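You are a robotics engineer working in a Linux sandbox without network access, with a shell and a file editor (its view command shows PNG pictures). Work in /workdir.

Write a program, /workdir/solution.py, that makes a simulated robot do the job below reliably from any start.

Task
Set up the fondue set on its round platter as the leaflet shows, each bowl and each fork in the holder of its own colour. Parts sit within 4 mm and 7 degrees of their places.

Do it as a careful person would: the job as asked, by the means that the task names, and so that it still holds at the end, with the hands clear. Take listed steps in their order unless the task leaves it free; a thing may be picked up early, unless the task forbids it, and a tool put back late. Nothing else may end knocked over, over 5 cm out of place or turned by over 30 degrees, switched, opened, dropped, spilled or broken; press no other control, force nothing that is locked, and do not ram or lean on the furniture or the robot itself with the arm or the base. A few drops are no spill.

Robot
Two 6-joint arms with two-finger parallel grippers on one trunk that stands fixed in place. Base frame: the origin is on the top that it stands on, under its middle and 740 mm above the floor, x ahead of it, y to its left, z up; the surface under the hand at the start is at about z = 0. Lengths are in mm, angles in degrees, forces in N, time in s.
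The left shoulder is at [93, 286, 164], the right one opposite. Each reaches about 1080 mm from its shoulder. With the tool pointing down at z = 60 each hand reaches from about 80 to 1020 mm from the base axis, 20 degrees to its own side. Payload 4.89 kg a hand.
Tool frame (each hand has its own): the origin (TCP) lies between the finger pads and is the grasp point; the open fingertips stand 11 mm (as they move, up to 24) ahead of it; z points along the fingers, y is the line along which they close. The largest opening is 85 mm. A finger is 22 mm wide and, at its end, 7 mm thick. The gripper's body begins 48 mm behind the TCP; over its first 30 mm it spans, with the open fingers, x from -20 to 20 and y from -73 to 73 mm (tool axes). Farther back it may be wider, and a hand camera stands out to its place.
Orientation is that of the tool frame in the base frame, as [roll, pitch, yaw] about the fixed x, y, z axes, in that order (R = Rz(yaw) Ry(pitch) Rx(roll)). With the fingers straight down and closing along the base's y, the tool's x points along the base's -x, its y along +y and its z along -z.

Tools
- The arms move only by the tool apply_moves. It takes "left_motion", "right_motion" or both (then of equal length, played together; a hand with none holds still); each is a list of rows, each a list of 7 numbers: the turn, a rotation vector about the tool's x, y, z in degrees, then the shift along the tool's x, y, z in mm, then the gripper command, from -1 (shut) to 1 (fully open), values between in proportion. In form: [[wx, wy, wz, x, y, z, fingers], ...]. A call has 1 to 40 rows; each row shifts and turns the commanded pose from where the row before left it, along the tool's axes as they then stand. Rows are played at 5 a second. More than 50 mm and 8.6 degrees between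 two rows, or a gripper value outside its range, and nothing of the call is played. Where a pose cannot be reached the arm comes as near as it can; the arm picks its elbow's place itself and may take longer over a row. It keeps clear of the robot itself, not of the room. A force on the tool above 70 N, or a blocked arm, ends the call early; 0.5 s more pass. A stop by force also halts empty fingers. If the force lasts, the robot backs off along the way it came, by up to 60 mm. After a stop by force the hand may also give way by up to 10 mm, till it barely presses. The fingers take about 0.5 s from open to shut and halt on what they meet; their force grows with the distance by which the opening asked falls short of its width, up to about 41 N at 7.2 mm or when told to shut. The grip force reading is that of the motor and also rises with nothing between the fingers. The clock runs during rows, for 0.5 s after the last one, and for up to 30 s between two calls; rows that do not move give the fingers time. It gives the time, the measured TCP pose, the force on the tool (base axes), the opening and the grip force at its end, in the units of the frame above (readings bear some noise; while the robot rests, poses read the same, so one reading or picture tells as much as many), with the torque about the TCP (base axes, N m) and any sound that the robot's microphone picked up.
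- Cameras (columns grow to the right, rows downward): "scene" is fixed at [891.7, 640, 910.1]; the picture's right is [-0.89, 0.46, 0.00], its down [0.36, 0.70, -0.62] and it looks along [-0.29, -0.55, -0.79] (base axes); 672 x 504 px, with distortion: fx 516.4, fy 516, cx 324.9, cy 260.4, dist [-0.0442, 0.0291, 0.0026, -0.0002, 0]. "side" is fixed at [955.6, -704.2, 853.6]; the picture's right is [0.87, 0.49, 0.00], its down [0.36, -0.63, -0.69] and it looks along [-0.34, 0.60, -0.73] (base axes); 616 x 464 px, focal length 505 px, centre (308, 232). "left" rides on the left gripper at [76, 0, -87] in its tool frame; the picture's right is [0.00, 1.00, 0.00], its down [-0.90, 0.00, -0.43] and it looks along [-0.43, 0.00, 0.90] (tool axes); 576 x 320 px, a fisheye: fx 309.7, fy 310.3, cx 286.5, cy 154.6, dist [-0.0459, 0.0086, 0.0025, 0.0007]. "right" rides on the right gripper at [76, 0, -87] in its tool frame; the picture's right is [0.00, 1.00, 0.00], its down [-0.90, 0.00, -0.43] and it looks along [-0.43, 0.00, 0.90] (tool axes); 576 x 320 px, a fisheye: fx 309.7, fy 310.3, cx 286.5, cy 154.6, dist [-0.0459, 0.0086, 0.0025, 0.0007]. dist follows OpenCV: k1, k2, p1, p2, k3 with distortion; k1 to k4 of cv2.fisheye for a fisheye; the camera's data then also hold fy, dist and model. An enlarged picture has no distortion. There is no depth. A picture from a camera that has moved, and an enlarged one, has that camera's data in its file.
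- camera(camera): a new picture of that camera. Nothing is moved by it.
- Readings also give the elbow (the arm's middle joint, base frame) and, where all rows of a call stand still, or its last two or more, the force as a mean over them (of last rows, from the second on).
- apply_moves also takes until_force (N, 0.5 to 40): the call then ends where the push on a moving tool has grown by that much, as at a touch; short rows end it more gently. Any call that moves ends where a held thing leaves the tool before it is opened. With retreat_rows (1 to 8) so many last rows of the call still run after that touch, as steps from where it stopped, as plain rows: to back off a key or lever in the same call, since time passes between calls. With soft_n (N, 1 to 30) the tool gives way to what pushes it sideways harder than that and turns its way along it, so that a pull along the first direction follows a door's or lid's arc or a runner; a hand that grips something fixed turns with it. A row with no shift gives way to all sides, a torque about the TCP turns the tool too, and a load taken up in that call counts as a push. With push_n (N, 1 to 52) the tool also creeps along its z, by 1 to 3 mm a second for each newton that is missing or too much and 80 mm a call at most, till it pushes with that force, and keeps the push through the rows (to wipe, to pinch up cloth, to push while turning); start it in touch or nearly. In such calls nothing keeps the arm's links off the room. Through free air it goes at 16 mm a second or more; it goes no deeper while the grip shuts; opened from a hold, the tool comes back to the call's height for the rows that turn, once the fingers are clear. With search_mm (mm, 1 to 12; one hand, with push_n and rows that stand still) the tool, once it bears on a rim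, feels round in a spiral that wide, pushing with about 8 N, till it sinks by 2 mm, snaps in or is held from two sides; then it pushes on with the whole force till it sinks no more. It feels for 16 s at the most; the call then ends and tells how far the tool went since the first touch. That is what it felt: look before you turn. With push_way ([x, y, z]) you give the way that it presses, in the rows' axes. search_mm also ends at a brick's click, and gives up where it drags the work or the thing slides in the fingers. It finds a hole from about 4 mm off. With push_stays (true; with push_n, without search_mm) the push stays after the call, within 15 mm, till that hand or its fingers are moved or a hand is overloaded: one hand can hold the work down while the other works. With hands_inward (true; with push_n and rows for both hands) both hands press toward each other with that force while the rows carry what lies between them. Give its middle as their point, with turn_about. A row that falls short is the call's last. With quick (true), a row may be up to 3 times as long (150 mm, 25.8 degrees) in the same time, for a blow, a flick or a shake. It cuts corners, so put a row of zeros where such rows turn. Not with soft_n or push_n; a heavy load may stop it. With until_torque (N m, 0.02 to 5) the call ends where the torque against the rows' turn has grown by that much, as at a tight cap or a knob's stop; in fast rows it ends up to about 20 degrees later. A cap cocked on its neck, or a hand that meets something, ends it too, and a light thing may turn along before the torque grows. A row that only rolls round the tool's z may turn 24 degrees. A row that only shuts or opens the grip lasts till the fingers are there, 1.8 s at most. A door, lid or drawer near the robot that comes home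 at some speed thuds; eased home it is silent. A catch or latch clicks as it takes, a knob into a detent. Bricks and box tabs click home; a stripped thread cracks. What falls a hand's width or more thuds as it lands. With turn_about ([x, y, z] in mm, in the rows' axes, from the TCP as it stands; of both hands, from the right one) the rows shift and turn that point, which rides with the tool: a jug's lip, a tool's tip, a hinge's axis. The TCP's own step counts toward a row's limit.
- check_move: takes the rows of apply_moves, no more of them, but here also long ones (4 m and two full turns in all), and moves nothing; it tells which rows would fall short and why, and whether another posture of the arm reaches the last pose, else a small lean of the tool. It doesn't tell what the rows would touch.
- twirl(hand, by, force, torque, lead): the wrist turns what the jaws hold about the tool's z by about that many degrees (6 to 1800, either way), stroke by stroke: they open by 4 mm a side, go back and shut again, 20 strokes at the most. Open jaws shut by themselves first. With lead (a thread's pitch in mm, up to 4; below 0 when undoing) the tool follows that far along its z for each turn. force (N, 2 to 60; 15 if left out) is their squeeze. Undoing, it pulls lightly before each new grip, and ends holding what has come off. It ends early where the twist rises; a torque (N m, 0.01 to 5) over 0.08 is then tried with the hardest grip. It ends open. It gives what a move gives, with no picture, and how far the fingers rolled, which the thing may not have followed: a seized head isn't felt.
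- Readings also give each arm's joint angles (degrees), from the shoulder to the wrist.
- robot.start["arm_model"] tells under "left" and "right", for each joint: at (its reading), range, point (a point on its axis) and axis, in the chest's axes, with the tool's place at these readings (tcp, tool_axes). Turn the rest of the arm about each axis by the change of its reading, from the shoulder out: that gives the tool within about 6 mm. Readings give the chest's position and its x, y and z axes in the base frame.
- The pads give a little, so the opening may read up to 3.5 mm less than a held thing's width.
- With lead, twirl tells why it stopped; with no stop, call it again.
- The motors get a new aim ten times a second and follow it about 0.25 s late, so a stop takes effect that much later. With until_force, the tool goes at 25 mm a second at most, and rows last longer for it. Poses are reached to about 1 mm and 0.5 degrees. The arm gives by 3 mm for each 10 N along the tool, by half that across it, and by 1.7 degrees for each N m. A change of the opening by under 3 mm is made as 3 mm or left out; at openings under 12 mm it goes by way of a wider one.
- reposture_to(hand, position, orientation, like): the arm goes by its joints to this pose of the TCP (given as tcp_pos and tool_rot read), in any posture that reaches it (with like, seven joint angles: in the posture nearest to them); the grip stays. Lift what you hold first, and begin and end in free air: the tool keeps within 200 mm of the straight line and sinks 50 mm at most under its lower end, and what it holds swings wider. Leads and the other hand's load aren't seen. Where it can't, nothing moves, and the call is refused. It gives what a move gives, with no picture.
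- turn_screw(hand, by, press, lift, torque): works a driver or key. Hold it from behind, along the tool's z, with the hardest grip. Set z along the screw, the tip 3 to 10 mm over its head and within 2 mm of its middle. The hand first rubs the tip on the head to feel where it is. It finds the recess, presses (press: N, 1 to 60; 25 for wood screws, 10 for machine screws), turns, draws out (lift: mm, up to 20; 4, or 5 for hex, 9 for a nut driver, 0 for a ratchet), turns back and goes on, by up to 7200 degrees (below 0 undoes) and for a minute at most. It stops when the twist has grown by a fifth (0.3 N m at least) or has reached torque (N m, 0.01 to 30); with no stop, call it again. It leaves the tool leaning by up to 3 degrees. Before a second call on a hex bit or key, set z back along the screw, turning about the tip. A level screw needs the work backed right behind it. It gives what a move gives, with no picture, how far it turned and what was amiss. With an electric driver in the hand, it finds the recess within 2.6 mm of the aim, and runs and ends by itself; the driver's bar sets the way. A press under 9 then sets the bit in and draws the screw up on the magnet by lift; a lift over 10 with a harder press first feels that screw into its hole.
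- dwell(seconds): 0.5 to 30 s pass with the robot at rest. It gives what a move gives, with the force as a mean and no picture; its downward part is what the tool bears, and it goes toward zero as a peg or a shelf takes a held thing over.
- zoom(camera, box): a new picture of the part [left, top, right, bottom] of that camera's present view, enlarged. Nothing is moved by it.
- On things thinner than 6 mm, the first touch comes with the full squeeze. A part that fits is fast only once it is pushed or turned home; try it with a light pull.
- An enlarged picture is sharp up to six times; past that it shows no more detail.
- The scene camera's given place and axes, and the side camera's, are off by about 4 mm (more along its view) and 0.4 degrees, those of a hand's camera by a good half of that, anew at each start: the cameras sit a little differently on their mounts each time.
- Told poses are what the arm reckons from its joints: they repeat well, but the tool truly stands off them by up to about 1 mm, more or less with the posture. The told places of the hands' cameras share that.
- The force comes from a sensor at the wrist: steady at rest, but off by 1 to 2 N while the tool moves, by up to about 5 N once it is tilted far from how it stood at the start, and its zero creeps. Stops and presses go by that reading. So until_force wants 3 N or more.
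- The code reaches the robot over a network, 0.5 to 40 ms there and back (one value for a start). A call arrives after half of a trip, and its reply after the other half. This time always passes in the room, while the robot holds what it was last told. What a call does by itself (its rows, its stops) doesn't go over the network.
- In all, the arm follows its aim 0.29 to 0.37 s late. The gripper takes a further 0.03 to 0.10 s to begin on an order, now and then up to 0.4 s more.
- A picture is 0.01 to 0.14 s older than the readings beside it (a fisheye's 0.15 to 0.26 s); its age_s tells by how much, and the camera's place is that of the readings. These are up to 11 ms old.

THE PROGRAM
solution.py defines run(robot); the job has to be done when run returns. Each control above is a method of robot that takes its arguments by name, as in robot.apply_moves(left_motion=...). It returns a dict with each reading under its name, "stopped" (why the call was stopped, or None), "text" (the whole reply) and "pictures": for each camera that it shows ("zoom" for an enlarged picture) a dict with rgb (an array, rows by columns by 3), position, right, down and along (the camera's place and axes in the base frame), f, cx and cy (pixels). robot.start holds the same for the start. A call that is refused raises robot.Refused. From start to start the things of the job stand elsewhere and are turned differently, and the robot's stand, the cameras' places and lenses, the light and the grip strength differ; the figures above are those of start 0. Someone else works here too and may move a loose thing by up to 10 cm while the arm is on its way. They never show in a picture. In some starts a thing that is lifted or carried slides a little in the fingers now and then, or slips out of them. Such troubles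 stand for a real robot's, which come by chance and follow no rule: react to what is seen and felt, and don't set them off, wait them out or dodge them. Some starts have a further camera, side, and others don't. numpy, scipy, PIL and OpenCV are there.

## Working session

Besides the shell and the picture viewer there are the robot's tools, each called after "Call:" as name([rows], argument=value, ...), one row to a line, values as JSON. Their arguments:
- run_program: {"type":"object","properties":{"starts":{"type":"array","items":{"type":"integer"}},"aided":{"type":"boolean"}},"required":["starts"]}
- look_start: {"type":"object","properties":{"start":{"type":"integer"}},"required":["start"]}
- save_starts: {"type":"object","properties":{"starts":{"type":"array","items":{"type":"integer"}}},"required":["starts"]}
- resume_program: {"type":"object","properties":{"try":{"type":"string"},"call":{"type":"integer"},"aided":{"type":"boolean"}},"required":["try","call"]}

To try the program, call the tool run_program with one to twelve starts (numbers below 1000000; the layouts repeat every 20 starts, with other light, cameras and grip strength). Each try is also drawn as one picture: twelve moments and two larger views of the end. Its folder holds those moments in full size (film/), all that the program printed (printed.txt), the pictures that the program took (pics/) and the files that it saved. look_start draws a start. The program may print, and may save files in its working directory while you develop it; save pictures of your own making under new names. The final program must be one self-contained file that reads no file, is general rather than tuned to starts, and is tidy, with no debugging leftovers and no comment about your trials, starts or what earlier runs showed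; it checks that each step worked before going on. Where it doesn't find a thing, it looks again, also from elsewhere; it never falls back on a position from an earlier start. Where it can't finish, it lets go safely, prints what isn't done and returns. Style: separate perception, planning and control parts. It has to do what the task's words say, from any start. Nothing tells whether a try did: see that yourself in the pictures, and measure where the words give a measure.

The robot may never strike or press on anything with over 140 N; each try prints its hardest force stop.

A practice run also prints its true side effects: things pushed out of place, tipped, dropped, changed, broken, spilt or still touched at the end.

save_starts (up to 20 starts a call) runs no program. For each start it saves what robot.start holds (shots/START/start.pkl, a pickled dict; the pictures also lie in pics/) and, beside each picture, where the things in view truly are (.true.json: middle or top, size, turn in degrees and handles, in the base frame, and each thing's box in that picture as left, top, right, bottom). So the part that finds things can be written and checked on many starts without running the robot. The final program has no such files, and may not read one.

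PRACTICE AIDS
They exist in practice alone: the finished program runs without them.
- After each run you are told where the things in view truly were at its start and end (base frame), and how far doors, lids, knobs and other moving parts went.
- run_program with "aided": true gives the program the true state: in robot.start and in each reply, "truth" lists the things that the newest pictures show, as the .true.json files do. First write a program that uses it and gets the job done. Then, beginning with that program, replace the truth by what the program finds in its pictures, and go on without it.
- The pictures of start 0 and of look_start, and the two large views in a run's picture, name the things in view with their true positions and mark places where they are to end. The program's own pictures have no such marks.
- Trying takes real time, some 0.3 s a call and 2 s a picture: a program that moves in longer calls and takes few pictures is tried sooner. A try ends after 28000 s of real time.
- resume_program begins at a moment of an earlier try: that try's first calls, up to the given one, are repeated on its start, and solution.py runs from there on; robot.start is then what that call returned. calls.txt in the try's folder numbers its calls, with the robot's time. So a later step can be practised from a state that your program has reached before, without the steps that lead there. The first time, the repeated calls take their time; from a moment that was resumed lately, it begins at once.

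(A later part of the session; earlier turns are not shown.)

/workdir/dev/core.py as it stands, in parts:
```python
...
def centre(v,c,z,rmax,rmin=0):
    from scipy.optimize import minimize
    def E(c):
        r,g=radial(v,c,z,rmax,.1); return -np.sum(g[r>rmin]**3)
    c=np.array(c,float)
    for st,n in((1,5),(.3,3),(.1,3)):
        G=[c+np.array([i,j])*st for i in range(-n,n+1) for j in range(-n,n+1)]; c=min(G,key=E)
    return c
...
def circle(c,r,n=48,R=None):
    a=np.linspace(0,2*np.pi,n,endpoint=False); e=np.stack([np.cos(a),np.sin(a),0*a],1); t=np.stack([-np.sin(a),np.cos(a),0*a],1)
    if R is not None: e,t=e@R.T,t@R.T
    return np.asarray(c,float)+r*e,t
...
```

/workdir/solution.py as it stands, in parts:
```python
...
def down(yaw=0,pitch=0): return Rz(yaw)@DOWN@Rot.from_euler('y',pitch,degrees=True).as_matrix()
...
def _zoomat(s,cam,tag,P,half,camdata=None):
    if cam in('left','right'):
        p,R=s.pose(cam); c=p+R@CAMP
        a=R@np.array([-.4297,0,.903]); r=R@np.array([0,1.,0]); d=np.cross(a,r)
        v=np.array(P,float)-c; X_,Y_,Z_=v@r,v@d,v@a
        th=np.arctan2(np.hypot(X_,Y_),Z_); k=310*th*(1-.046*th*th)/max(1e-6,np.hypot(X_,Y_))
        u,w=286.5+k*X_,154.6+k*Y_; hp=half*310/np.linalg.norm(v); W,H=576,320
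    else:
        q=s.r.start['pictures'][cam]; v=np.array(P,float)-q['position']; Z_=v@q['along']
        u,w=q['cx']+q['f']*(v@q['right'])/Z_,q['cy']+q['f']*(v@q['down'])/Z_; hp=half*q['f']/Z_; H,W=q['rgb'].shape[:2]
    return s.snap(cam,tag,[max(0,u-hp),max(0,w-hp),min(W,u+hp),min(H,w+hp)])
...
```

View /workdir/v/a.png

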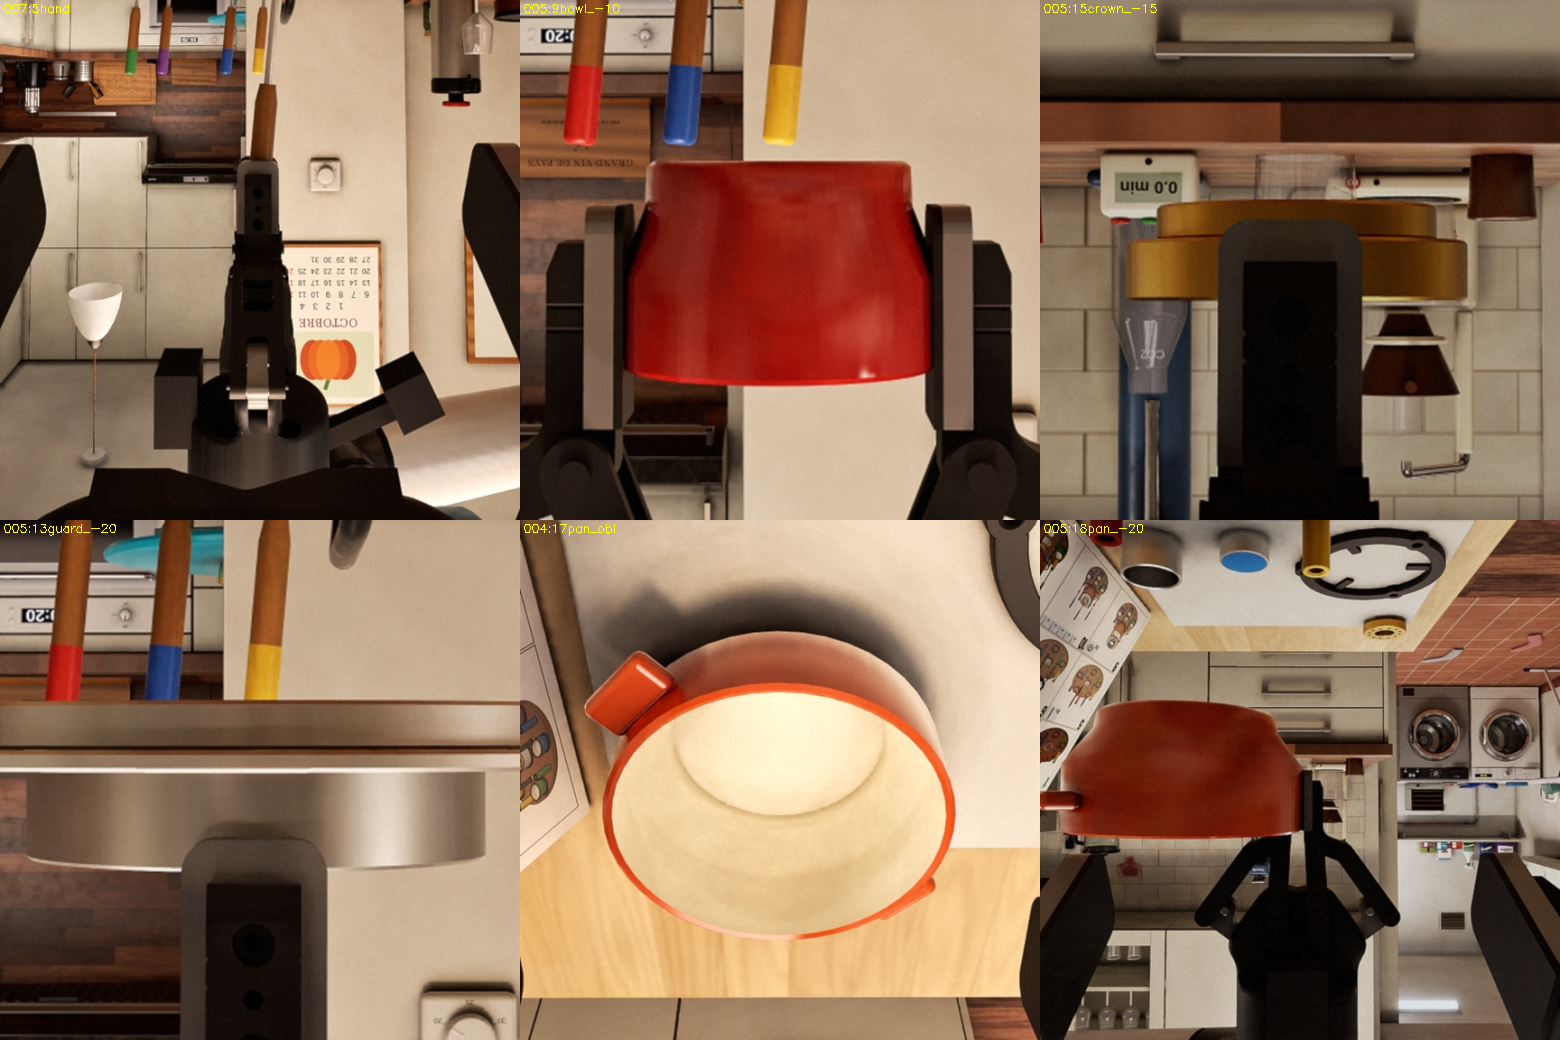

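```bash
mkdir -p /workdir/src && cd /workdir && cat > src/1_geometry.py <<'E'
"""Sets up a fondue set on its platter with two arms and their hand cameras.

Sections: geometry, shapes, perception, planning, control, the job.
Lengths are in mm, angles in degrees, forces in N; a pose is a 4 x 4 matrix.
"""
from dataclasses import dataclass, field
from functools import cached_property
from itertools import product

import cv2
import numpy as np
from numpy.linalg import inv, norm
from scipy.optimize import least_squares
from scipy.spatial.transform import Rotation


# =============================================================================
# Geometry
# =============================================================================

def frame(position=(0, 0, 0), axes=np.eye(3)):
    pose = np.eye(4)
    pose[:3, :3], pose[:3, 3] = axes, position
    return pose


def shift(x=0.0, y=0.0, z=0.0):
    return frame((x, y, z))


def turn(x=0.0, y=0.0, z=0.0):
    return frame(axes=Rotation.from_rotvec([x, y, z], degrees=True).as_matrix())


def polar(radius, angle, z=0.0):
    """The pose at this radius and angle, with its x axis pointing outward."""
    return turn(z=angle) @ shift(radius, 0, z)


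def carry(pose, points):
    return np.asarray(points, float) @ pose[:3, :3].T + pose[:3, 3]


def nudged(pose, steps, pivot):
    """The poses reached by each row of steps: a shift, and a turn about the pivot."""
    steps = np.atleast_2d(steps)
    turns = Rotation.from_rotvec(steps[:, 3:], degrees=True).as_matrix()
    poses = np.tile(np.eye(4), (len(steps), 1, 1))
    poses[:, :3, :3] = turns @ pose[:3, :3]
    poses[:, :3, 3] = pivot + steps[:, :3] + turns @ (pose[:3, 3] - pivot)
    return poses


def rotation_vector(pose):
    return Rotation.from_matrix(pose[:3, :3]).as_rotvec(degrees=True)


def wrap(angle, period=360.0):
    return (angle + period / 2) % period - period / 2


def heading(pose):
    """The turn about the vertical, read from the pose's y axis."""
    return np.degrees(np.arctan2(-pose[0, 1], pose[1, 1]))


def tilt(pose):
    return np.degrees(np.arccos(np.clip(pose[2, 2], -1, 1)))


def upright(pose, z):
    """The same place and heading, standing level at height z."""
    return shift(pose[0, 3], pose[1, 3], z) @ turn(z=heading(pose))


def apart(first, second):
    """The horizontal distance between two poses."""
    return norm(first[:2, 3] - second[:2, 3])


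def segment(start, end, spacing):
    count = max(2, int(norm(np.subtract(end, start)) / spacing) + 1)
    return np.linspace(start, end, count)


def revolve(radius, z, spacing, least=1):
    count = max(least, int(2 * np.pi * radius / spacing))
    angle = np.linspace(0, 2 * np.pi, count, endpoint=False)
    return np.stack([radius * np.cos(angle), radius * np.sin(angle), np.full(count, z)], 1)


DOWN = turn(y=180)


E
cat > src/2_shapes.py <<'E'
# =============================================================================
# Shapes: the parts of the set and the robot's hand
# =============================================================================

class Solid:
    """A body turned about its z axis, with the edges that a camera can see on it.

    section: its outline in (r, z); rims: visible circles (r, z); walls: stretches
    (r0, z0, r1, z1) that show a silhouette; lines: straight edges of attachments.
    A plain body shows no contrast against itself, so only its contour counts.
    """
    CELL = 0.25

    def __init__(self, section, rims=(), walls=(), lines=(), plain=False):
        self.section = np.array(section, float)
        self.rims, self.walls, self.lines, self.plain = rims, walls, lines, plain
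        self.radius, self.height = self.section.max(0)

    @cached_property
    def _filled(self):
        cells = np.round(self.section / self.CELL).astype(np.int32) + [0, 4]
        filled = cv2.fillPoly(np.zeros(cells.max(0)[::-1] + 5, np.uint8), [cells], 1)
        return cv2.erode(filled, np.ones((5, 5), np.uint8)).astype(bool)

    @cached_property
    def skin(self):
        """Points that cover the whole surface."""
        corners = zip(self.section, np.roll(self.section, -1, 0))
        rings = [revolve(r, z, 1.5) for a, b in corners for r, z in segment(a, b, 1.5)]
        return np.concatenate(rings + [segment(a, b, 1.5) for a, b in self.lines])

    def edges(self, eye):
        """Edge points and their directions, for a camera at eye."""
        points, ways = [], []
        for r, z in self.rims:
            ring = revolve(r, z, 2.2 * np.sqrt(r / 7), 16)
            points.append(ring)
            ways.append(np.cross([0, 0, 1 / r], ring))
        lines = list(self.lines)
        for (r0, z0, r1, z1), side in product(self.walls, (-1, 1)):
            reach = (r0 + (r1 - r0) * (eye[2] - z0) / (z1 - z0)) / (norm(eye[:2]) + 1e-6)
            if abs(reach) < 0.9:
                angle = np.arctan2(eye[1], eye[0]) + side * np.arccos(reach)
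                c, s = np.cos(angle), np.sin(angle)
                lines.append(((r0 * c, r0 * s, z0), (r1 * c, r1 * s, z1)))
        for start, end in lines:
            way = np.subtract(end, start)
            points.append(segment(start, end, max(3.5, norm(way) / 24)))
            ways.append(np.tile(way / norm(way), (len(points[-1]), 1)))
        return np.concatenate(points), np.concatenate(ways)

    def blocks(self, points, eye, behind=False):
        """Whether the body lies between each point and the eye (or behind the point)."""
        rays = eye - points
        rays /= norm(rays, axis=1, keepdims=True)
        offset = [0, 0, self.height / 2] - points
        along = (offset * rays).sum(1)
        room = self.radius ** 2 + self.height ** 2 / 4 - (offset ** 2).sum(1) + along ** 2
        near = np.flatnonzero(room > 0)
        t = along[near, None] + np.sqrt(room[near, None]) * np.linspace(-1, 1, 90)
        probes = points[near, None] + t[..., None] * rays[near, None]
        rows, columns = self._filled.shape
        r = np.minimum(np.hypot(probes[..., 0], probes[..., 1]) / self.CELL + 0.5, columns - 1)
        z = np.clip(probes[..., 2] / self.CELL + 4.5, 0, rows - 1)
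        blocked = np.zeros(len(points), bool)
        blocked[near] = (self._filled[z.astype(int), r.astype(int)] & (behind | (t > 0))).any(1)
        return blocked


def tube(inner, outer, height, top_face, walls=False):
    section = [(inner, 0), (outer, 0), (outer, height), (top_face[0], height),
               (inner, height - top_face[0] + inner)]
    return Solid(section, [(r, height) for r in top_face],
                 [(outer, 5, outer, height - 3)] if walls else ())


def alone(solid):
    """A model is a list of solids with their poses; this one has a single solid."""
    return [(solid, np.eye(4))]


def placed(model, pose):
    return [(solid, pose @ at) for solid, at in model]


PLATTER_TOP, PLATTER_RADIUS, MAT_TOP = 22.0, 150.0, 12.0
RING_PLACES = [polar(118, 180 + 72 * k, PLATTER_TOP) for k in range(5)]
TUBE_PLACES = [polar(126, 72 * k, PLATTER_TOP) for k in range(5)]
SOCKET_PLACES = [polar(68, 180 + 120 * k, PLATTER_TOP) for k in range(3)]
BOWL_RING = tube(24.5, 28.6, 6, (26.3, 28.4))
FORK_TUBE = tube(5.75, 10.5, 60, (7.3, 10.0), walls=True)
SOCKET = tube(4.3, 9.5, 12, (5.3, 8.9))
PLATTER = (alone(Solid([(0, 0), (150, 0), (150, 22), (0, 22)], [(149.5, 22)]))
           + [(tube(28.5, 32.6, 6, (30.3, 32.4)), shift(z=PLATTER_TOP))]
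           + [(BOWL_RING, at) for at in RING_PLACES]
           + [(FORK_TUBE, at) for at in TUBE_PLACES]
           + [(SOCKET, at) for at in SOCKET_PLACES])

CUP = alone(Solid([(0, 0), (28, 0), (28, 34), (26.6, 34), (25, 32.4), (25, 4), (0, 4)],
                  [(28, 34), (25, 32.4), (28, 0.5)], [(28, 3, 28, 31)]))
TIN = alone(Solid([(0, 0), (23, 0), (23, 21), (0, 21)],
                  [(21.05, 21), (23, 20.3), (23, 0.5)], [(23, 3, 23, 18)]))
CROWN = alone(Solid([(13, 0), (24, 0), (24, 6), (29, 6), (29, 16), (13, 16)],
                    [(28.8, 15.6), (13.4, 15.8), (29, 6.3)]))
LEG = alone(Solid([(0, 0), (4, 0), (4, 11), (7, 11), (7, 81), (4, 81), (4, 92), (0, 92)],
                  [(4, 1), (7, 11.3), (7, 80.7), (4, 91)], [(7, 13, 7, 79), (4, 83, 4, 90)],
                  plain=True))
SPOKE = [((57, 4.5, 3), (37, 4.5, 3)), ((57, -4.5, 3), (37, -4.5, 3))]
EYE = Solid([(4.7, 0), (10.5, 0), (10.5, 9), (4.7, 9)],
            [(10.5, 8.7), (10.5, 0.3), (4.7, 8), (4.7, 1)], plain=True)
TRIVET = (alone(Solid([(59, 0), (74, 0), (74, 9), (61, 9), (59, 7)],
                      [(74, 8.7), (74, 0.3), (59, 7), (59, 0.3)], plain=True,
                      lines=[carry(turn(z=120 * k), line) for k in range(3) for line in SPOKE]))
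          + [(EYE, polar(68, 180 + 120 * k)) for k in range(3)])
BOWL = alone(Solid([(0, 0), (23.3, 0), (23.3, 8), (27.5, 20), (27.5, 35), (24.65, 35),
                    (24.65, 20), (20, 4), (0, 4)],
                   [(27.5, 35), (24.65, 35), (23.3, 0.5)], [(27.5, 21, 27.5, 33)]))
HANDLE = [((76, 17.5, 57), (90, 17.5, 57)), ((76, -17.5, 57), (90, -17.5, 57)),
          ((92, -15, 57), (92, 15, 57))]
PAN = alone(Solid([(0, 0), (57, 0), (57, 8), (74, 35), (74, 72), (70.2, 72), (70.2, 35),
                   (53, 5), (0, 5)], [(74, 72), (70.2, 72)],
                  lines=[carry(turn(z=side), line) for side in (90, 270) for line in HANDLE]))
GUARD = alone(Solid([(65, 0), (68.5, 0), (68.5, 7), (76.5, 7), (76.5, 10), (40, 10), (40, 26),
                     (37.3, 26), (37.3, 7), (65, 7)], [(40, 26), (37.3, 26), (76.5, 10)]))
FORK = alone(Solid([(0, 0), (2, 0), (2, 133), (4.3, 133), (6.5, 147), (6.5, 213), (4.5, 215),
                    (0, 215)], [(4.3, 133), (6.5, 187), (6.2, 213.5)],
                   [(2, 75, 2, 130), (4.3, 134, 6.5, 146), (6.5, 148, 6.5, 212)]))

LEAFLET_CORNERS = np.array([(0, -212, 1), (0, 212, 1), (-147, 212, 264), (-147, -212, 264)], float)
LEAFLET = alone(Solid([(0, 0), (1, 0), (1, 1)],
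                      lines=list(zip(LEAFLET_CORNERS, np.roll(LEAFLET_CORNERS, -1, 0)))))

WIDEST = 85.0
CAMERA_PLACE = np.array([76.0, 0.0, -87.0])
CAMERA_PITCH = 25.45


def finger_reach(opening):
    """How far the fingertips stand ahead of the TCP."""
    return np.sqrt(57 ** 2 - (opening / 2 - 5.5) ** 2) - 32.4


def hand_boxes(opening):
    """The hand as boxes (low corner, high corner) in the tool frame; fingers first."""
    tip, pad = finger_reach(opening), opening / 2
    finger = [((-11, pad, tip - 38), (11, pad + 7.5, tip)),
              ((-8, pad, tip - 45), (8, pad + 14, tip - 6)),
              ((-15, pad, tip - 60), (15, pad + 22, tip - 36)),
              ((-15, pad, tip - 62), (15, pad + 31, tip - 43)),
              ((-20, 0, -100), (20, 62 + opening / 6, -48))]
    mirrored = [((a[0], -b[1], a[2]), (b[0], -a[1], b[2])) for a, b in finger]
    body = [((-40, -40, -150), (40, 40, -72)), ((-58, -25, -130), (0, 25, -78)),
            ((40, -25, -135), (102, 25, -78))]
    return np.array(finger + mirrored + body, float)


def hand_blocks(points, eye, opening):
    """Whether the fingers lie between each point and the eye (all in the tool frame)."""
    boxes = hand_boxes(opening)[:10] + np.array([-0.8, 0.8])[:, None]
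    t = (boxes - eye) / (points - eye + 1e-9)[:, None, None]
    enter, leave = t.min(2).max(2), t.max(2).min(2)
    return ((enter < leave) & (enter < 1) & (leave > 0)).any(1)


E
cat > src/3_perception.py <<'E'
# =============================================================================
# Perception: pictures, and fitting the shapes to them
# =============================================================================

def edge_field(image):
    """Thin edge ridges as (cos, sin) of twice their normal's angle, of strength 0 to 1."""
    across, along = (cv2.Sobel(image, cv2.CV_32F, *order) / 8 for order in ((1, 0), (0, 1)))
    xx, yy, xy = (across * across).sum(2), (along * along).sum(2), (across * along).sum(2)
    peak = cv2.dilate(np.sqrt(xx + yy), np.ones((3, 3), np.uint8)) + 1e-3
    weight = np.sqrt(xx + yy) / (peak ** 2 * (peak + 6))
    return np.dstack([(xx - yy) * weight, 2 * xy * weight])


def sample(image, pixels):
    """The image at an array of (column, row) pixels; zero outside it."""
    grid = np.asarray(pixels, np.float32).reshape(-1, pixels.shape[-2], 2)
    values = cv2.remap(image, grid, None, cv2.INTER_LINEAR, borderMode=cv2.BORDER_CONSTANT)
    return values.reshape(pixels.shape[:-1] + image.shape[2:])


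def camera_pose(picture):
    u, _, vt = np.linalg.svd(np.array([picture[k] for k in ("right", "down", "along")], float).T)
    return frame(picture["position"], u @ vt)


class View:
    """An undistorted picture, with the poses of its camera and of the hand that carries it."""

    def __init__(self, picture, tool, mount, opening=None):
        self.rgb = np.asarray(picture["rgb"])
        self.image = cv2.GaussianBlur(self.rgb.astype(np.float32), (0, 0), 0.9)
        self.size = np.array(self.rgb.shape[1::-1])
        self.focal = float(picture["f"])
        self.centre = np.array([picture["cx"], picture["cy"]], float) - 0.5
        self.tool, self.mount, self.opening = tool, mount, opening
        self._fields = {}

    @property
    def camera(self):
        return self.tool @ self.mount

    @property
    def eye(self):
        return self.camera[:3, 3]

    def project(self, points):
        local = carry(inv(self.camera), points)
        return local[..., :2] / np.maximum(local[..., 2:], 1e-3) * self.focal + self.centre

    def scale(self, point):
        """Pixels for each mm at this point."""
        return self.focal / max(carry(inv(self.camera), point)[2], 30)

    def shows(self, points):
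        """Whether each point is inside the picture and not behind the fingers."""
        pixels = self.project(points)
        inside = ((pixels > 3) & (pixels < self.size - 4)).all(-1)
        if self.opening is None:
            return inside
        return inside & ~hand_blocks(carry(inv(self.tool), points), self.mount[:3, 3], self.opening)

    @cached_property
    def free(self):
        """A mask of the pixels that show the table rather than the fingers."""
        grid = np.stack(np.meshgrid(*(np.arange(2, n, 5) for n in self.size)), -1)
        rays = np.dstack([(grid - self.centre) / self.focal, np.ones(grid.shape[:2])])
        far = carry(self.mount, 300 * rays.reshape(-1, 3))
        hidden = hand_blocks(far, self.mount[:3, 3], self.opening).reshape(grid.shape[:2])
        hidden = cv2.dilate(hidden.astype(np.float32), np.ones((3, 3), np.uint8))
        return 1 - cv2.resize(hidden, tuple(self.size))

    def field(self, blur):
        """The edge field, widened to about so many pixels."""
        level = max(0, round(2 * np.log2(blur)))
        if level not in self._fields:
            if level == 0:
                self._fields[0] = edge_field(self.image)
            else:
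                width = 2 ** (level / 2)
                wide = cv2.GaussianBlur(self.field(1), (0, 0), np.sqrt(width ** 2 - 1)) * width
                self._fields[level] = wide / np.maximum(1, norm(wide, axis=2, keepdims=True))
        return self._fields[level]

    def colours(self, points):
        return sample(self.image, self.project(points))


class Outline:
    """The edges of a model that one view shows: points, and normals in the picture."""

    def __init__(self, view, model, pose, others=()):
        self.view = view
        solids, points, ways, plain = placed(model, pose), [], [], []
        for solid, at in solids:
            edge, way = solid.edges(carry(inv(at), view.eye))
            points.append(carry(at, edge))
            ways.append(way @ at[:3, :3].T)
            plain.append(np.full(len(edge), solid.plain))
        points, ways, plain = map(np.concatenate, (points, ways, plain))
        seen = view.shows(points)
        points, ways, plain = points[seen], ways[seen], plain[seen]
        for index, (solid, at) in enumerate(solids + list(others)):
            behind = plain & (solid.plain and index < len(solids))
            local, eye = carry(inv(at), points), carry(inv(at), view.eye)
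            seen = np.ones(len(points), bool)
            seen[behind] = ~solid.blocks(local[behind], eye, behind=True)
            seen[~behind] = ~solid.blocks(local[~behind], eye)
            points, ways, plain = points[seen], ways[seen], plain[seen]
        self.points = carry(inv(pose), points)
        way = view.project(points + 0.1 * ways) - view.project(points)
        self.normals = way[:, ::-1] * [1, -1] / (norm(way, axis=1, keepdims=True) + 1e-9)
        self.scale = view.scale(points.mean(0)) if len(points) else 1.0

    def pixels(self, poses, every=1):
        local = (inv(self.view.camera) @ poses)[:, :3].astype(np.float32)
        local = local[..., :3] @ self.points[::every].T.astype(np.float32) + local[..., 3:]
        pixels = local[:, :2] * (np.float32(self.view.focal) / np.maximum(local[:, 2:], 1))
        return pixels.transpose(0, 2, 1) + self.view.centre.astype(np.float32)

    def match(self, poses, blur, most=120):
        """How well edges run under the outline in each pose: about 0 (none) to 1."""
        every = 1 + len(self.points) // most
        found = sample(self.view.field(blur * self.scale), self.pixels(poses, every))
        x, y = self.normals[::every].T
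        wanted = np.stack([x * x - y * y, 2 * x * y], 1).astype(np.float32)
        return found.reshape(len(poses), -1) @ wanted.ravel() / len(x)

    def slopes(self, pose, pivot):
        """How far each point moves along its normal for a unit step of the pose."""
        pixels = self.pixels(nudged(pose, 0.5 * np.vstack([np.eye(6), -np.eye(6)]), pivot))
        return ((pixels[:6] - pixels[6:]) * self.normals).sum(2).T / self.scale

    def misses(self, pose, gate):
        """The distance from each point to the nearest edge along its normal, and its weight."""
        reach = max(gate * self.scale, 1.2)
        steps = np.arange(-np.ceil(reach) - 1, np.ceil(reach) + 1.1, 0.5)
        probes = self.pixels(pose[None])[0][:, None] + steps[:, None] * self.normals[:, None]
        colours = sample(self.view.image, probes)
        change, steps = norm(colours[:, 2:] - colours[:, :-2], axis=2), steps[2:-2]
        before, here, after = change[:, :-2], change[:, 1:-1], change[:, 2:]
        merit = ((here >= after) & (here > before)) * np.sqrt(here) * np.exp(-(steps / reach) ** 2)
        best = np.arange(len(probes)), merit.argmax(1)
        before, here, after = before[best], here[best], after[best]
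        finer = 0.25 * (before - after) / np.minimum(before - 2 * here + after, -1e-6)
        weight = (merit[best] > 0) * here ** 2 / (here ** 2 + 16)
        return (steps[best[1]] + np.clip(finer, -0.5, 0.5)) / self.scale, weight


@dataclass
class Fit:
    pose: np.ndarray
    score: float = 0.0
    scores: list = field(default_factory=list)


def outlines(views, model, pose, others):
    found = [Outline(view, model, pose, others) for view in views]
    return [outline for outline in found if len(outline.points) >= 15]


def rate(views, model, pose, others=()):
    """How well the views bear out the model in this pose."""
    seen = outlines(views, model, pose, others)
    scores = [float(outline.match(pose[None], 0.4, 1000)[0]) for outline in seen]
    weights = [len(outline.points) for outline in seen]
    return Fit(pose, np.average(scores, weights=weights) if seen else 0.0, scores)


def search(seen, pose, pivot, spread, count):
    """The step within the spread that matches best, by sampling from coarse to fine."""
    random = np.random.default_rng(0)
    weights = np.array([len(outline.points) for outline in seen], float)
    slopes = np.vstack([outline.slopes(pose, pivot) for outline in seen])
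    stiffness = slopes.T @ slopes / len(slopes)
    steps = random.uniform(-1, 1, (count, 6)) * spread
    steps[:count // 4] *= random.uniform(0, 1, (count // 4, 1))
    pixel = 1 / max(outline.scale for outline in seen)
    coarse = np.clip(np.sqrt(np.diag(stiffness) @ spread ** 2) / 8, 0.8, 6.0)
    for blur in np.geomspace(max(coarse, pixel), max(0.35, 0.7 * pixel), 7):
        poses = nudged(pose, steps, pivot)
        scores = weights @ [outline.match(poses, blur) for outline in seen] / weights.sum()
        order = np.argsort(0.02 * ((steps / spread) ** 2).sum(1) - scores)
        best = steps[order[:40]]
        scatter = inv(stiffness / (0.5 * blur) ** 2 + np.diag(9 / spread ** 2))
        noise = random.standard_normal((1200, 6)) @ np.linalg.cholesky(scatter).T
        steps = np.vstack([best, np.clip(np.repeat(best, 30, 0) + noise, -spread, spread)])
    return best[0]


def fit(views, model, pose, spread, others=(), pivot=(0, 0, 0), axes=np.eye(4), count=5000):
    """Finds the model near the pose.

    spread: how far it may be shifted along and turned about the three axes (those
    of the frame axes); pivot: the model's point about which it turns.
    """
    spread = np.maximum(np.array(spread, float), 1e-3)
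    moved = [View.__new__(View) for _ in views]
    for twin, view in zip(moved, views):
        twin.__dict__.update(view.__dict__, tool=inv(axes) @ view.tool)
    start, others = inv(axes) @ pose, placed(others, inv(axes))
    pivot = carry(start, pivot)
    seen = outlines(moved, model, start, others)
    if not seen:
        return Fit(pose)
    step = search(seen, start, pivot, spread, count)
    for gates in ((0.9, 0.7), (0.6, 0.5, 0.5)):
        seen = outlines(moved, model, nudged(start, step, pivot)[0], others)
        for gate in gates:
            now = nudged(start, step, pivot)[0]
            stiffness, pull = np.diag(9 / spread ** 2), -9 * step / spread ** 2
            for outline in seen:
                slopes = outline.slopes(now, pivot + step[:3])
                miss, weight = outline.misses(now, gate)
                noise = 0.3 + 0.7 / outline.scale
                weight = weight / (1 + (miss / (0.5 * gate + 0.3 / outline.scale)) ** 2) / noise ** 2
                stiffness = stiffness + slopes.T @ (slopes * weight[:, None])
                pull = pull + slopes.T @ (weight * miss)
            step = step + np.linalg.solve(stiffness, pull)
    found = rate(moved, model, nudged(start, step, pivot)[0], others)
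    return Fit(axes @ found.pose, found.score, found.scores)


class Overview:
    """The table as several views from above show it, laid onto level planes."""
    CELL = 1.25

    def __init__(self, views, low, high):
        self.views = views
        xs, ys = (np.arange(a, b, self.CELL) for a, b in zip(low, high))
        self.grid = np.stack(np.meshgrid(xs, ys), -1)
        self._edges = {}

    def layers(self, z, images=None):
        """For each view, its picture (or a map made of it) on the plane at z, and where it counts."""
        points = np.dstack([self.grid, np.full(self.grid.shape[:2], z)])
        for view, image in zip(self.views, images or [view.image for view in self.views]):
            pixels = view.project(points)
            counts = cv2.erode(sample(view.free, pixels), np.ones((5, 5), np.uint8))
            yield sample(image, pixels), counts

    def rings(self, radii, z, slack):
        """How well circles of these radii at height z match, for each centre."""
        if z not in self._edges:
            layers = [(edge_field(image) * counts[..., None], counts) for image, counts in self.layers(z)]
            self._edges[z] = [sum(each) for each in zip(*layers)]
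        edges, counts = self._edges[z]
        half = int((max(radii) + 2 * slack) / self.CELL) + 1
        x, y = np.meshgrid(*[np.arange(-half, half + 1, dtype=np.float32) * self.CELL] * 2)
        r = np.hypot(x, y) + 1e-3
        ring = sum(np.exp(-0.5 * ((r - radius) / slack) ** 2) / radius for radius in radii)
        ring /= ring.sum()
        votes = sum(cv2.filter2D(edges[..., k], -1, ring * part / r ** 2, borderType=cv2.BORDER_CONSTANT)
                    for k, part in enumerate((x * x - y * y, 2 * x * y)))
        return votes / np.maximum(cv2.filter2D(counts, -1, ring), 1.3)

    def stack(self, maps, heights):
        """How well the views' maps agree on an upright line through each place."""
        layers = [pair for z in heights for pair in self.layers(z, maps)]
        total = sum(counts for _, counts in layers)
        return sum(values * counts for values, counts in layers) / np.maximum(total, 1.7 * len(heights))

    def peaks(self, votes, gap, allowed=lambda place: True):
        """The places of the best votes, best first and at least gap apart."""
        votes = votes.copy()
        for _ in range(60):
            row, column = np.unravel_index(votes.argmax(), votes.shape)
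            if votes[row, column] <= 0:
                return
            if allowed(self.grid[row, column]):
                yield self.grid[row, column], float(votes[row, column])
            cv2.circle(votes, (int(column), int(row)), int(gap / self.CELL), 0, -1)


def hand_eye(views, platter):
    """Corrects a hand camera's mount so that its views agree on one platter pose."""
    marks = np.array([carry(at, (0, 0, solid.height)) for solid, at in PLATTER[1:]])
    pivot, sightings = platter[:3, 3], []
    for view in views:
        found = fit([view], PLATTER, platter, (10, 10, 7, 1.5, 1.5, 2.5), pivot=(0, 0, 40), count=12000)
        shown = view.shows(carry(found.pose, marks))
        if found.score > 0.25 and shown.sum() >= 5:
            sightings.append((view, marks[shown], view.project(carry(found.pose, marks[shown]))))
    if len(sightings) < len(views) - 1:
        return None
    told = views[0].mount

    def unpack(x):
        return (told @ nudged(np.eye(4), x[:6], np.zeros(3))[0],
                nudged(platter, [x[6], x[7], 0, 0, 0, x[8]], pivot)[0])

    def errors(x):
        mount, pose = unpack(x)
        misses = [0.1 * x[:6] / [3, 3, 3, 0.5, 0.5, 0.5]]
        for view, points, pixels in sightings:
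            view.mount = mount
            misses.append((view.project(carry(pose, points)) - pixels).ravel() / view.scale(pivot))
        return np.concatenate(misses)

    solution = least_squares(errors, np.zeros(9), loss="soft_l1", f_scale=0.3)
    return unpack(solution.x) if np.percentile(np.abs(solution.fun), 90) < 0.8 else None


E
cat > src/5_control.py <<'E'
# =============================================================================
# Control: moving a hand, feeling with it, taking pictures
# =============================================================================

class Mishap(Exception):
    """A step did not go as planned."""


class Arm:
    """One arm with its gripper and camera. All moves start from the measured pose."""

    def __init__(self, robot, side):
        self.robot, self.side = robot, side
        self.reading = robot.start
        self.sign = 1 if side == "left" else -1
        self.base = np.array(robot.start["arm_model"][side]["point"][0][:2], float)
        self.asked = WIDEST
        picture = robot.start["pictures"][side]
        self.lens = picture
        self.told_mount = self.mount = inv(self.pose) @ camera_pose(picture)

    def _read(self, name):
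        return np.array(self.reading[f"{self.side}_{name}"], float)

    @property
    def pose(self):
        axes = Rotation.from_euler("xyz", self._read("tool_rot"), degrees=True).as_matrix()
        return frame(self._read("tcp_pos"), axes)

    @property
    def opening(self):
        return float(self._read("grip_width"))

    @property
    def force(self):
        return self._read("force")

    def _play(self, steps, **options):
        """Plays steps (turn and shift); returns why they were stopped, if they were."""
        command = float(np.clip(2 * self.asked / WIDEST - 1, -1, 1))
        rows = [[float(value) for value in step] + [command] for step in steps]
        for first in range(0, len(rows), 40):
            motion = {f"{self.side}_motion": rows[first:first + 40]}
            try:
                self.reading = self.robot.apply_moves(**motion, **options)
            except self.robot.Refused as refusal:
                raise Mishap(f"a move was refused: {refusal}") from refusal
            if self.reading["stopped"]:
                return self.reading["stopped"]
        return None

    def _steps(self, goals, stride, swing):
        steps, now = [], self.pose
        for goal in goals:
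            for pose in way_between(self.base, now, goal, stride, swing):
                step = inv(now) @ pose
                steps.append([*rotation_vector(step), *step[:3, 3]])
                now = pose
        return steps

    def move(self, *goals, stride=30.0, swing=8.0, rest=2):
        """Goes through free air by way of these poses."""
        stop = self._play(self._steps(goals, stride, swing) + [np.zeros(6)] * rest)
        miss = norm(self.pose[:3, 3] - goals[-1][:3, 3])
        if stop or miss > 15:
            raise Mishap(f"the {self.side} hand fell short by {miss:.0f} mm ({stop})")

    def feel(self, goal, force, stride):
        """Goes toward the goal until something pushes back; tells whether it did."""
        return bool(self._play(self._steps([goal], stride, 2.0), until_force=force))

    def probe(self, force, radius):
        """Presses down and feels round in a spiral for a hole."""
        way = [float(value) for value in -self.pose[2, :3]]
        self._play([np.zeros(6)] * 10, push_n=force, search_mm=radius, push_way=way)

    def rest(self, rows=3):
        self._play([np.zeros(6)] * rows)

    def set_fingers(self, opening, rows=3):
        self.asked = float(np.clip(opening, 0, WIDEST))
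        self.rest(rows)

    def look(self, points=None):
        """An enlarged picture that takes in these points, or the middle of the view."""
        height, width = self.lens["rgb"].shape[:2]
        low, high = np.array([(width - height) / 2, 0]), np.array([(width + height) / 2, height])
        if points is not None:
            local = carry(inv(self.pose @ self.mount), points)
            aside = norm(local[:, :2], axis=1, keepdims=True) + 1e-6
            angle = np.arctan2(aside, local[:, 2:])
            pixels = local[:, :2] / aside * self.lens["f"] * angle * (1 + self.lens["dist"][0] * angle ** 2)
            pixels = np.clip(pixels + [self.lens["cx"], self.lens["cy"]], [60, 0], [width - 60, height])
            size = np.clip(np.ptp(pixels, axis=0).max(), 96, [width - 120, height])
            low = np.clip((pixels.min(0) + pixels.max(0) - size) / 2, 0, [width, height] - size)
            high = low + size
        picture = self.robot.zoom(camera=self.side, box=[int(v) for v in (*low, *high)])["pictures"]["zoom"]
        return View(picture, camera_pose(picture) @ inv(self.told_mount), self.mount, self.opening)


E
cat > src/4_planning.py <<'E'
# =============================================================================
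# Planning: room for the hand, grips and ways
# =============================================================================

def bearing(base, pose):
    """The direction in which an arm reaches out to this pose."""
    x, y = pose[:2, 3] - base
    return np.degrees(np.arctan2(y, x))


def wrist_turn(base, pose):
    """The tool's heading against the arm's; the wrist cannot pass through a half turn."""
    return wrap(heading(pose) - bearing(base, pose))


def way_between(base, start, goal, stride, swing):
    """Poses along the straight line to the goal, turning the way that the wrist allows."""
    first, last = (bearing(base, pose) + wrist_turn(base, pose) for pose in (start, goal))
    lean = turn(z=-first) @ frame(axes=start[:3, :3])
    change = rotation_vector(inv(lean) @ turn(z=-last) @ goal)
    offset = goal[:3, 3] - start[:3, 3]
    count = max(1, int(np.ceil(max(norm(offset) / stride, (abs(last - first) + norm(change)) / swing))))
    return [frame(start[:3, 3] + t * offset) @ turn(z=first + t * (last - first)) @ lean @ turn(*t * change)
            for t in np.arange(1, count + 1) / count]


def camera_at(x, y, z, yaw=0.0, pitch=CAMERA_PITCH):
    """The tool pose that puts the hand's camera at this place; by default it looks straight down."""
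    return shift(x, y, z) @ turn(z=yaw) @ DOWN @ turn(y=pitch) @ frame(-CAMERA_PLACE)


E
cat > dev/wrap.py <<'E'


# ---- development wrapper (records every call) ----
import pickle as _pk, traceback as _tb, time as _time
class _Rec:
    def __init__(s, robot):
        s._r = robot; s.start = robot.start; s.Refused = robot.Refused; s._f = open('calls.pkl', 'wb'); s.n = 0; s.t = 0
        s._put('start', {}, robot.start)
    def _put(s, name, kw, rep):
        rep = dict(rep)
        if 'pictures' in rep: rep['pictures'] = {k: dict(v, rgb=cv2.imencode('.png', np.asarray(v['rgb']))[1]) for k, v in rep['pictures'].items()}
        _pk.dump((name, kw, rep), s._f); s._f.flush()
    def __getattr__(s, name):
        def call(**kw):
            rep = getattr(s._r, name)(**kw); s.n += 1; s.t = rep.get('time', s.t); s._put(name, kw, rep); return rep
        return call
_REC = [None]
def trace(*a):
    np.set_printoptions(precision=1, suppress=True, linewidth=200)
    print(f'[{_REC[0].n} t{_REC[0].t:.0f}]', *[round(float(x), 2) if isinstance(x, (float, np.floating)) else x for x in a], file=_LOG, flush=True)
def pt(T): return '(%.1f %.1f %.1f h%.1f t%.1f)' % (*T[:3, 3], heading(T), tilt(T))
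_run = run
def run(robot):
    global _LOG
    _LOG = open('trace.txt', 'w')
    _REC[0] = _Rec(robot); t0 = _time.process_time()
    try: _run(_REC[0])
    except Exception: _tb.print_exc(); _tb.print_exc(file=_LOG)
    print('calls', _REC[0].n, 'sim', _REC[0].t, 'cpu', round(_time.process_time() - t0))
E
cat > build.py <<'E'
# build.py [final] [jobfile]: joins src/*.py into solution.py; without "final" keeps trace() lines and adds the recorder
import sys,glob,re
files=sorted(glob.glob('/workdir/src/[1-5]*.py'))+[next((a for a in sys.argv[1:] if a.endswith('.py')),'/workdir/src/6_job.py')]
s=''.join(open(f).read() for f in files)
if 'final' in sys.argv: s=''.join(l for l in s.splitlines(True) if not re.match(r'\s*trace\(',l))
else: s+=open('/workdir/dev/wrap.py').read()
open('/workdir/solution.py','w').write(s); compile(s,'solution.py','exec'); print(len(s.splitlines()),'lines')
E
cat > dev/j1.py <<'E'
def run(robot):
    arms = [Arm(robot, s) for s in ('left', 'right')]
    for arm in arms:
        arm.move(shift(z=380 - arm.pose[2, 3]) @ arm.pose, camera_at(540, 430 * arm.sign, 480), rest=0)
    for arm in arms:
        for x, y in ((540, 400), (400, 400), (400, 140), (540, 140), (680, 140), (680, 400)):
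            arm.move(camera_at(x, y * arm.sign, 480)); arm.look()
    robot.zoom(camera='scene', box=[0, 0, *robot.start['pictures']['scene']['rgb'].shape[1::-1]])
    t = [t for t in robot.start['truth'] if 'platter' in t['name']][0]['centre']
    for arm in arms:
        arm.move(camera_at(t[0], t[1], 420)); arm.look()
        for yaw in (-90, 0, 90):
            arm.move(shift(t[0], t[1], 260) @ turn(z=yaw) @ DOWN @ shift(x=50)); arm.look()
        arm.move(shift(z=100) @ arm.pose, camera_at(540, 430 * arm.sign, 480), rest=0)
E
python3 build.py dev/j1.py
```

```text
734 lines
```

Call:
run_program(starts=[3,6,12,9], aided=true)

```text
start 3: the program ran to its end; ended at 16 s after 11 calls; force stops 0; side effects: none; picture: runs/008_start3/film.png
truly, at the start (base frame, mm): fondue platter middle [529.0, 0.0, 41.0], turned 91.0 degrees; burner cup middle [429.0, -210.0, 29.0], turned 91.0 degrees; fuel gel tin middle [516.0, -206.0, 23.0], turned 91.0 degrees; burner crown middle [732.0, -412.0, 17.0], turned -89.0 degrees; trivet leg middle [680.0, 292.0, 59.0], turned 90.0 degrees; trivet leg middle [680.0, 338.0, 59.0], turned 90.0 degrees; trivet leg middle [680.0, 384.0, 59.0], turned 90.0 degrees; trivet ring middle [640.0, -253.0, 17.0], turned 91.0 degrees; fondue pan middle [484.0, -366.0, 48.0], turned 136.0 degrees; splash guard middle [465.0, 355.0, 25.0], turned 90.0 degrees; sauce bowl middle [507.0, 214.0, 30.0], turned 90.0 degrees; fondue fork middle [629.0, 442.0, 119.0], turned 90.0 degrees; sauce bowl middle [621.0, 370.0, 30.0], turned -165.0 degrees; fondue fork middle [553.0, 442.0, 119.0], turned 90.0 degrees; sauce bowl middle [680.0, 214.0, 30.0], turned 90.0 degrees; fondue fork middle [705.0, 442.0, 119.0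], turned 90.0 degrees
truly, at the end (base frame, mm): fondue platter middle [529.0, 0.0, 41.0], turned 91.0 degrees; burner cup middle [429.0, -210.0, 29.0], turned 91.0 degrees; fuel gel tin middle [516.0, -206.0, 23.0], turned 91.0 degrees; burner crown middle [732.0, -412.0, 17.0], turned -89.0 degrees; trivet leg middle [680.0, 292.0, 59.0], turned 90.0 degrees; trivet leg middle [680.0, 338.0, 59.0], turned 90.0 degrees; trivet leg middle [680.0, 384.0, 59.0], turned 90.0 degrees; trivet ring middle [640.0, -253.0, 17.0], turned 91.0 degrees; fondue pan middle [484.0, -366.0, 48.0], turned 136.0 degrees; splash guard middle [465.0, 355.0, 25.0], turned 90.0 degrees; sauce bowl middle [507.0, 214.0, 30.0], turned 90.0 degrees; fondue fork middle [629.0, 442.0, 119.0], turned 90.0 degrees; sauce bowl middle [621.0, 370.0, 30.0], turned -165.0 degrees; fondue fork middle [553.0, 442.0, 119.0], turned 90.0 degrees; sauce bowl middle [680.0, 214.0, 30.0], turned 90.0 degrees; fondue fork middle [705.0, 442.0, 119.0], turned 90.0 degrees
Traceback (most recent call last):
  File "solution.py", line 732, in run
    try: _run(_REC[0])
         ~~~~^^^^^^^^^
  File "solution.py", line 698, in run
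    arm.move(camera_at(x, y * arm.sign, 480)); arm.look()
    ~~~~~~~~^^^^^^^^^^^^^^^^^^^^^^^^^^^^^^^^^
  File "solution.py", line 657, in move
    raise Mishap(f"the {self.side} hand fell short by {miss:.0f} mm ({stop})")
<run_path>.Mishap: the left hand fell short by 33 mm (None)
calls 11 sim 16.2 cpu 0

start 6: the program ran to its end; ended at 15 s after 11 calls; force stops 0; side effects: none; picture: runs/008_start6/film.png
truly, at the start (base frame, mm): fondue platter middle [539.0, 5.0, 41.0], turned 90.0 degrees; burner cup middle [423.0, -208.0, 29.0], turned 90.0 degrees; fuel gel tin middle [499.0, -222.0, 23.0], turned 34.0 degrees; burner crown middle [674.0, -471.0, 14.0], turned -101.0 degrees; trivet leg middle [680.0, 292.0, 59.0], turned 90.0 degrees; trivet leg middle [680.0, 338.0, 59.0], turned 90.0 degrees; trivet leg middle [680.0, 384.0, 59.0], turned 90.0 degrees; trivet ring middle [633.0, -255.0, 17.0], turned 90.0 degrees; fondue pan middle [527.0, -433.0, 48.0], turned -5.0 degrees; splash guard middle [465.0, 355.0, 25.0], turned 90.0 degrees; sauce bowl middle [507.0, 214.0, 30.0], turned 90.0 degrees; fondue fork middle [629.0, 442.0, 119.0], turned 90.0 degrees; sauce bowl middle [615.0, 337.0, 30.0], turned -48.0 degrees; fondue fork middle [553.0, 442.0, 119.0], turned 90.0 degrees; sauce bowl middle [680.0, 214.0, 30.0], turned 90.0 degrees; fondue fork middle [705.0, 442.0, 119.0], turned 90.0 degrees
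truly, at the end (base frame, mm): fondue platter middle [539.0, 5.0, 41.0], turned 90.0 degrees; burner cup middle [423.0, -208.0, 29.0], turned 90.0 degrees; fuel gel tin middle [499.0, -222.0, 23.0], turned 34.0 degrees; burner crown middle [674.0, -471.0, 14.0], turned -101.0 degrees; trivet leg middle [680.0, 292.0, 59.0], turned 90.0 degrees; trivet leg middle [680.0, 338.0, 59.0], turned 90.0 degrees; trivet leg middle [680.0, 384.0, 59.0], turned 90.0 degrees; trivet ring middle [633.0, -255.0, 17.0], turned 90.0 degrees; fondue pan middle [527.0, -433.0, 48.0], turned -5.0 degrees; splash guard middle [465.0, 355.0, 25.0], turned 90.0 degrees; sauce bowl middle [507.0, 214.0, 30.0], turned 90.0 degrees; fondue fork middle [629.0, 442.0, 119.0], turned 90.0 degrees; sauce bowl middle [615.0, 337.0, 30.0], turned -48.0 degrees; fondue fork middle [553.0, 442.0, 119.0], turned 90.0 degrees; sauce bowl middle [680.0, 214.0, 30.0], turned 90.0 degrees; fondue fork middle [705.0, 442.0, 119.0], turned 90.0 degrees
Traceback (most recent call last):
  File "solution.py", line 732, in run
    try: _run(_REC[0])
         ~~~~^^^^^^^^^
  File "solution.py", line 698, in run
    arm.move(camera_at(x, y * arm.sign, 480)); arm.look()
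    ~~~~~~~~^^^^^^^^^^^^^^^^^^^^^^^^^^^^^^^^^
  File "solution.py", line 657, in move
    raise Mishap(f"the {self.side} hand fell short by {miss:.0f} mm ({stop})")
<run_path>.Mishap: the left hand fell short by 33 mm (None)
calls 11 sim 14.8 cpu 0

start 12: the program ran to its end; ended at 16 s after 11 calls; force stops 0; side effects: none; picture: runs/008_start12/film.png
truly, at the start (base frame, mm): fondue platter middle [530.0, 5.0, 41.0], turned 90.0 degrees; burner cup middle [421.0, -210.0, 29.0], turned 90.0 degrees; fuel gel tin middle [508.0, -207.0, 23.0], turned 90.0 degrees; burner crown middle [706.0, -450.0, 18.0], turned 31.0 degrees; trivet leg middle [680.0, 292.0, 59.0], turned 90.0 degrees; trivet leg middle [680.0, 338.0, 59.0], turned 90.0 degrees; trivet leg middle [680.0, 384.0, 59.0], turned 90.0 degrees; trivet ring middle [654.0, -233.0, 17.0], turned 91.0 degrees; fondue pan middle [508.0, -448.0, 48.0], turned -157.0 degrees; splash guard middle [465.0, 355.0, 25.0], turned 90.0 degrees; sauce bowl middle [507.0, 214.0, 30.0], turned 90.0 degrees; fondue fork middle [629.0, 442.0, 119.0], turned 90.0 degrees; sauce bowl middle [597.0, 334.0, 30.0], turned 126.0 degrees; fondue fork middle [553.0, 442.0, 119.0], turned 90.0 degrees; sauce bowl middle [680.0, 214.0, 30.0], turned 90.0 degrees; fondue fork middle [705.0, 442.0, 119.0], turned 90.0 degrees
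truly, at the end (base frame, mm): fondue platter middle [530.0, 5.0, 41.0], turned 90.0 degrees; burner cup middle [421.0, -210.0, 29.0], turned 90.0 degrees; fuel gel tin middle [508.0, -207.0, 23.0], turned 90.0 degrees; burner crown middle [706.0, -450.0, 18.0], turned 31.0 degrees; trivet leg middle [680.0, 292.0, 59.0], turned 90.0 degrees; trivet leg middle [680.0, 338.0, 59.0], turned 90.0 degrees; trivet leg middle [680.0, 384.0, 59.0], turned 90.0 degrees; trivet ring middle [654.0, -233.0, 17.0], turned 91.0 degrees; fondue pan middle [508.0, -448.0, 48.0], turned -157.0 degrees; splash guard middle [465.0, 355.0, 25.0], turned 90.0 degrees; sauce bowl middle [507.0, 214.0, 30.0], turned 90.0 degrees; fondue fork middle [629.0, 442.0, 119.0], turned 90.0 degrees; sauce bowl middle [597.0, 334.0, 30.0], turned 126.0 degrees; fondue fork middle [553.0, 442.0, 119.0], turned 90.0 degrees; sauce bowl middle [680.0, 214.0, 30.0], turned 90.0 degrees; fondue fork middle [705.0, 442.0, 119.0], turned 90.0 degrees
Traceback (most recent call last):
  File "solution.py", line 732, in run
    try: _run(_REC[0])
         ~~~~^^^^^^^^^
  File "solution.py", line 698, in run
    arm.move(camera_at(x, y * arm.sign, 480)); arm.look()
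    ~~~~~~~~^^^^^^^^^^^^^^^^^^^^^^^^^^^^^^^^^
  File "solution.py", line 657, in move
    raise Mishap(f"the {self.side} hand fell short by {miss:.0f} mm ({stop})")
<run_path>.Mishap: the left hand fell short by 33 mm (None)
calls 11 sim 15.8 cpu 0

start 9: the program ran to its end; ended at 15 s after 11 calls; force stops 0; side effects: none; picture: runs/008_start9/film.png
truly, at the start (base frame, mm): fondue platter middle [544.0, 8.0, 41.0], turned 90.0 degrees; burner cup middle [423.0, -208.0, 29.0], turned 90.0 degrees; fuel gel tin middle [515.0, -189.0, 23.0], turned -179.0 degrees; burner crown middle [656.0, -466.0, 15.0], turned 39.0 degrees; trivet leg middle [680.0, 292.0, 59.0], turned 90.0 degrees; trivet leg middle [680.0, 338.0, 59.0], turned 90.0 degrees; trivet leg middle [680.0, 384.0, 59.0], turned 90.0 degrees; trivet ring middle [633.0, -255.0, 17.0], turned 90.0 degrees; fondue pan middle [475.0, -365.0, 48.0], turned 135.0 degrees; splash guard middle [465.0, 355.0, 25.0], turned 90.0 degrees; sauce bowl middle [507.0, 214.0, 30.0], turned 90.0 degrees; fondue fork middle [629.0, 442.0, 119.0], turned 90.0 degrees; sauce bowl middle [614.0, 387.0, 30.0], turned 16.0 degrees; fondue fork middle [553.0, 442.0, 119.0], turned 90.0 degrees; sauce bowl middle [680.0, 214.0, 30.0], turned 90.0 degrees; fondue fork middle [705.0, 442.0, 119.0], turned 90.0 degrees
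truly, at the end (base frame, mm): fondue platter middle [544.0, 8.0, 41.0], turned 90.0 degrees; burner cup middle [423.0, -208.0, 29.0], turned 90.0 degrees; fuel gel tin middle [515.0, -189.0, 23.0], turned -179.0 degrees; burner crown middle [656.0, -466.0, 15.0], turned 39.0 degrees; trivet leg middle [680.0, 292.0, 59.0], turned 90.0 degrees; trivet leg middle [680.0, 338.0, 59.0], turned 90.0 degrees; trivet leg middle [680.0, 384.0, 59.0], turned 90.0 degrees; trivet ring middle [633.0, -255.0, 17.0], turned 90.0 degrees; fondue pan middle [475.0, -365.0, 48.0], turned 135.0 degrees; splash guard middle [465.0, 355.0, 25.0], turned 90.0 degrees; sauce bowl middle [507.0, 214.0, 30.0], turned 90.0 degrees; fondue fork middle [629.0, 442.0, 119.0], turned 90.0 degrees; sauce bowl middle [614.0, 387.0, 30.0], turned 16.0 degrees; fondue fork middle [553.0, 442.0, 119.0], turned 90.0 degrees; sauce bowl middle [680.0, 214.0, 30.0], turned 90.0 degrees; fondue fork middle [705.0, 442.0, 119.0], turned 90.0 degrees
Traceback (most recent call last):
  File "solution.py", line 732, in run
    try: _run(_REC[0])
         ~~~~^^^^^^^^^
  File "solution.py", line 698, in run
    arm.move(camera_at(x, y * arm.sign, 480)); arm.look()
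    ~~~~~~~~^^^^^^^^^^^^^^^^^^^^^^^^^^^^^^^^^
  File "solution.py", line 657, in move
    raise Mishap(f"the {self.side} hand fell short by {miss:.0f} mm ({stop})")
<run_path>.Mishap: the left hand fell short by 33 mm (None)
calls 11 sim 15.0 cpu 0
```

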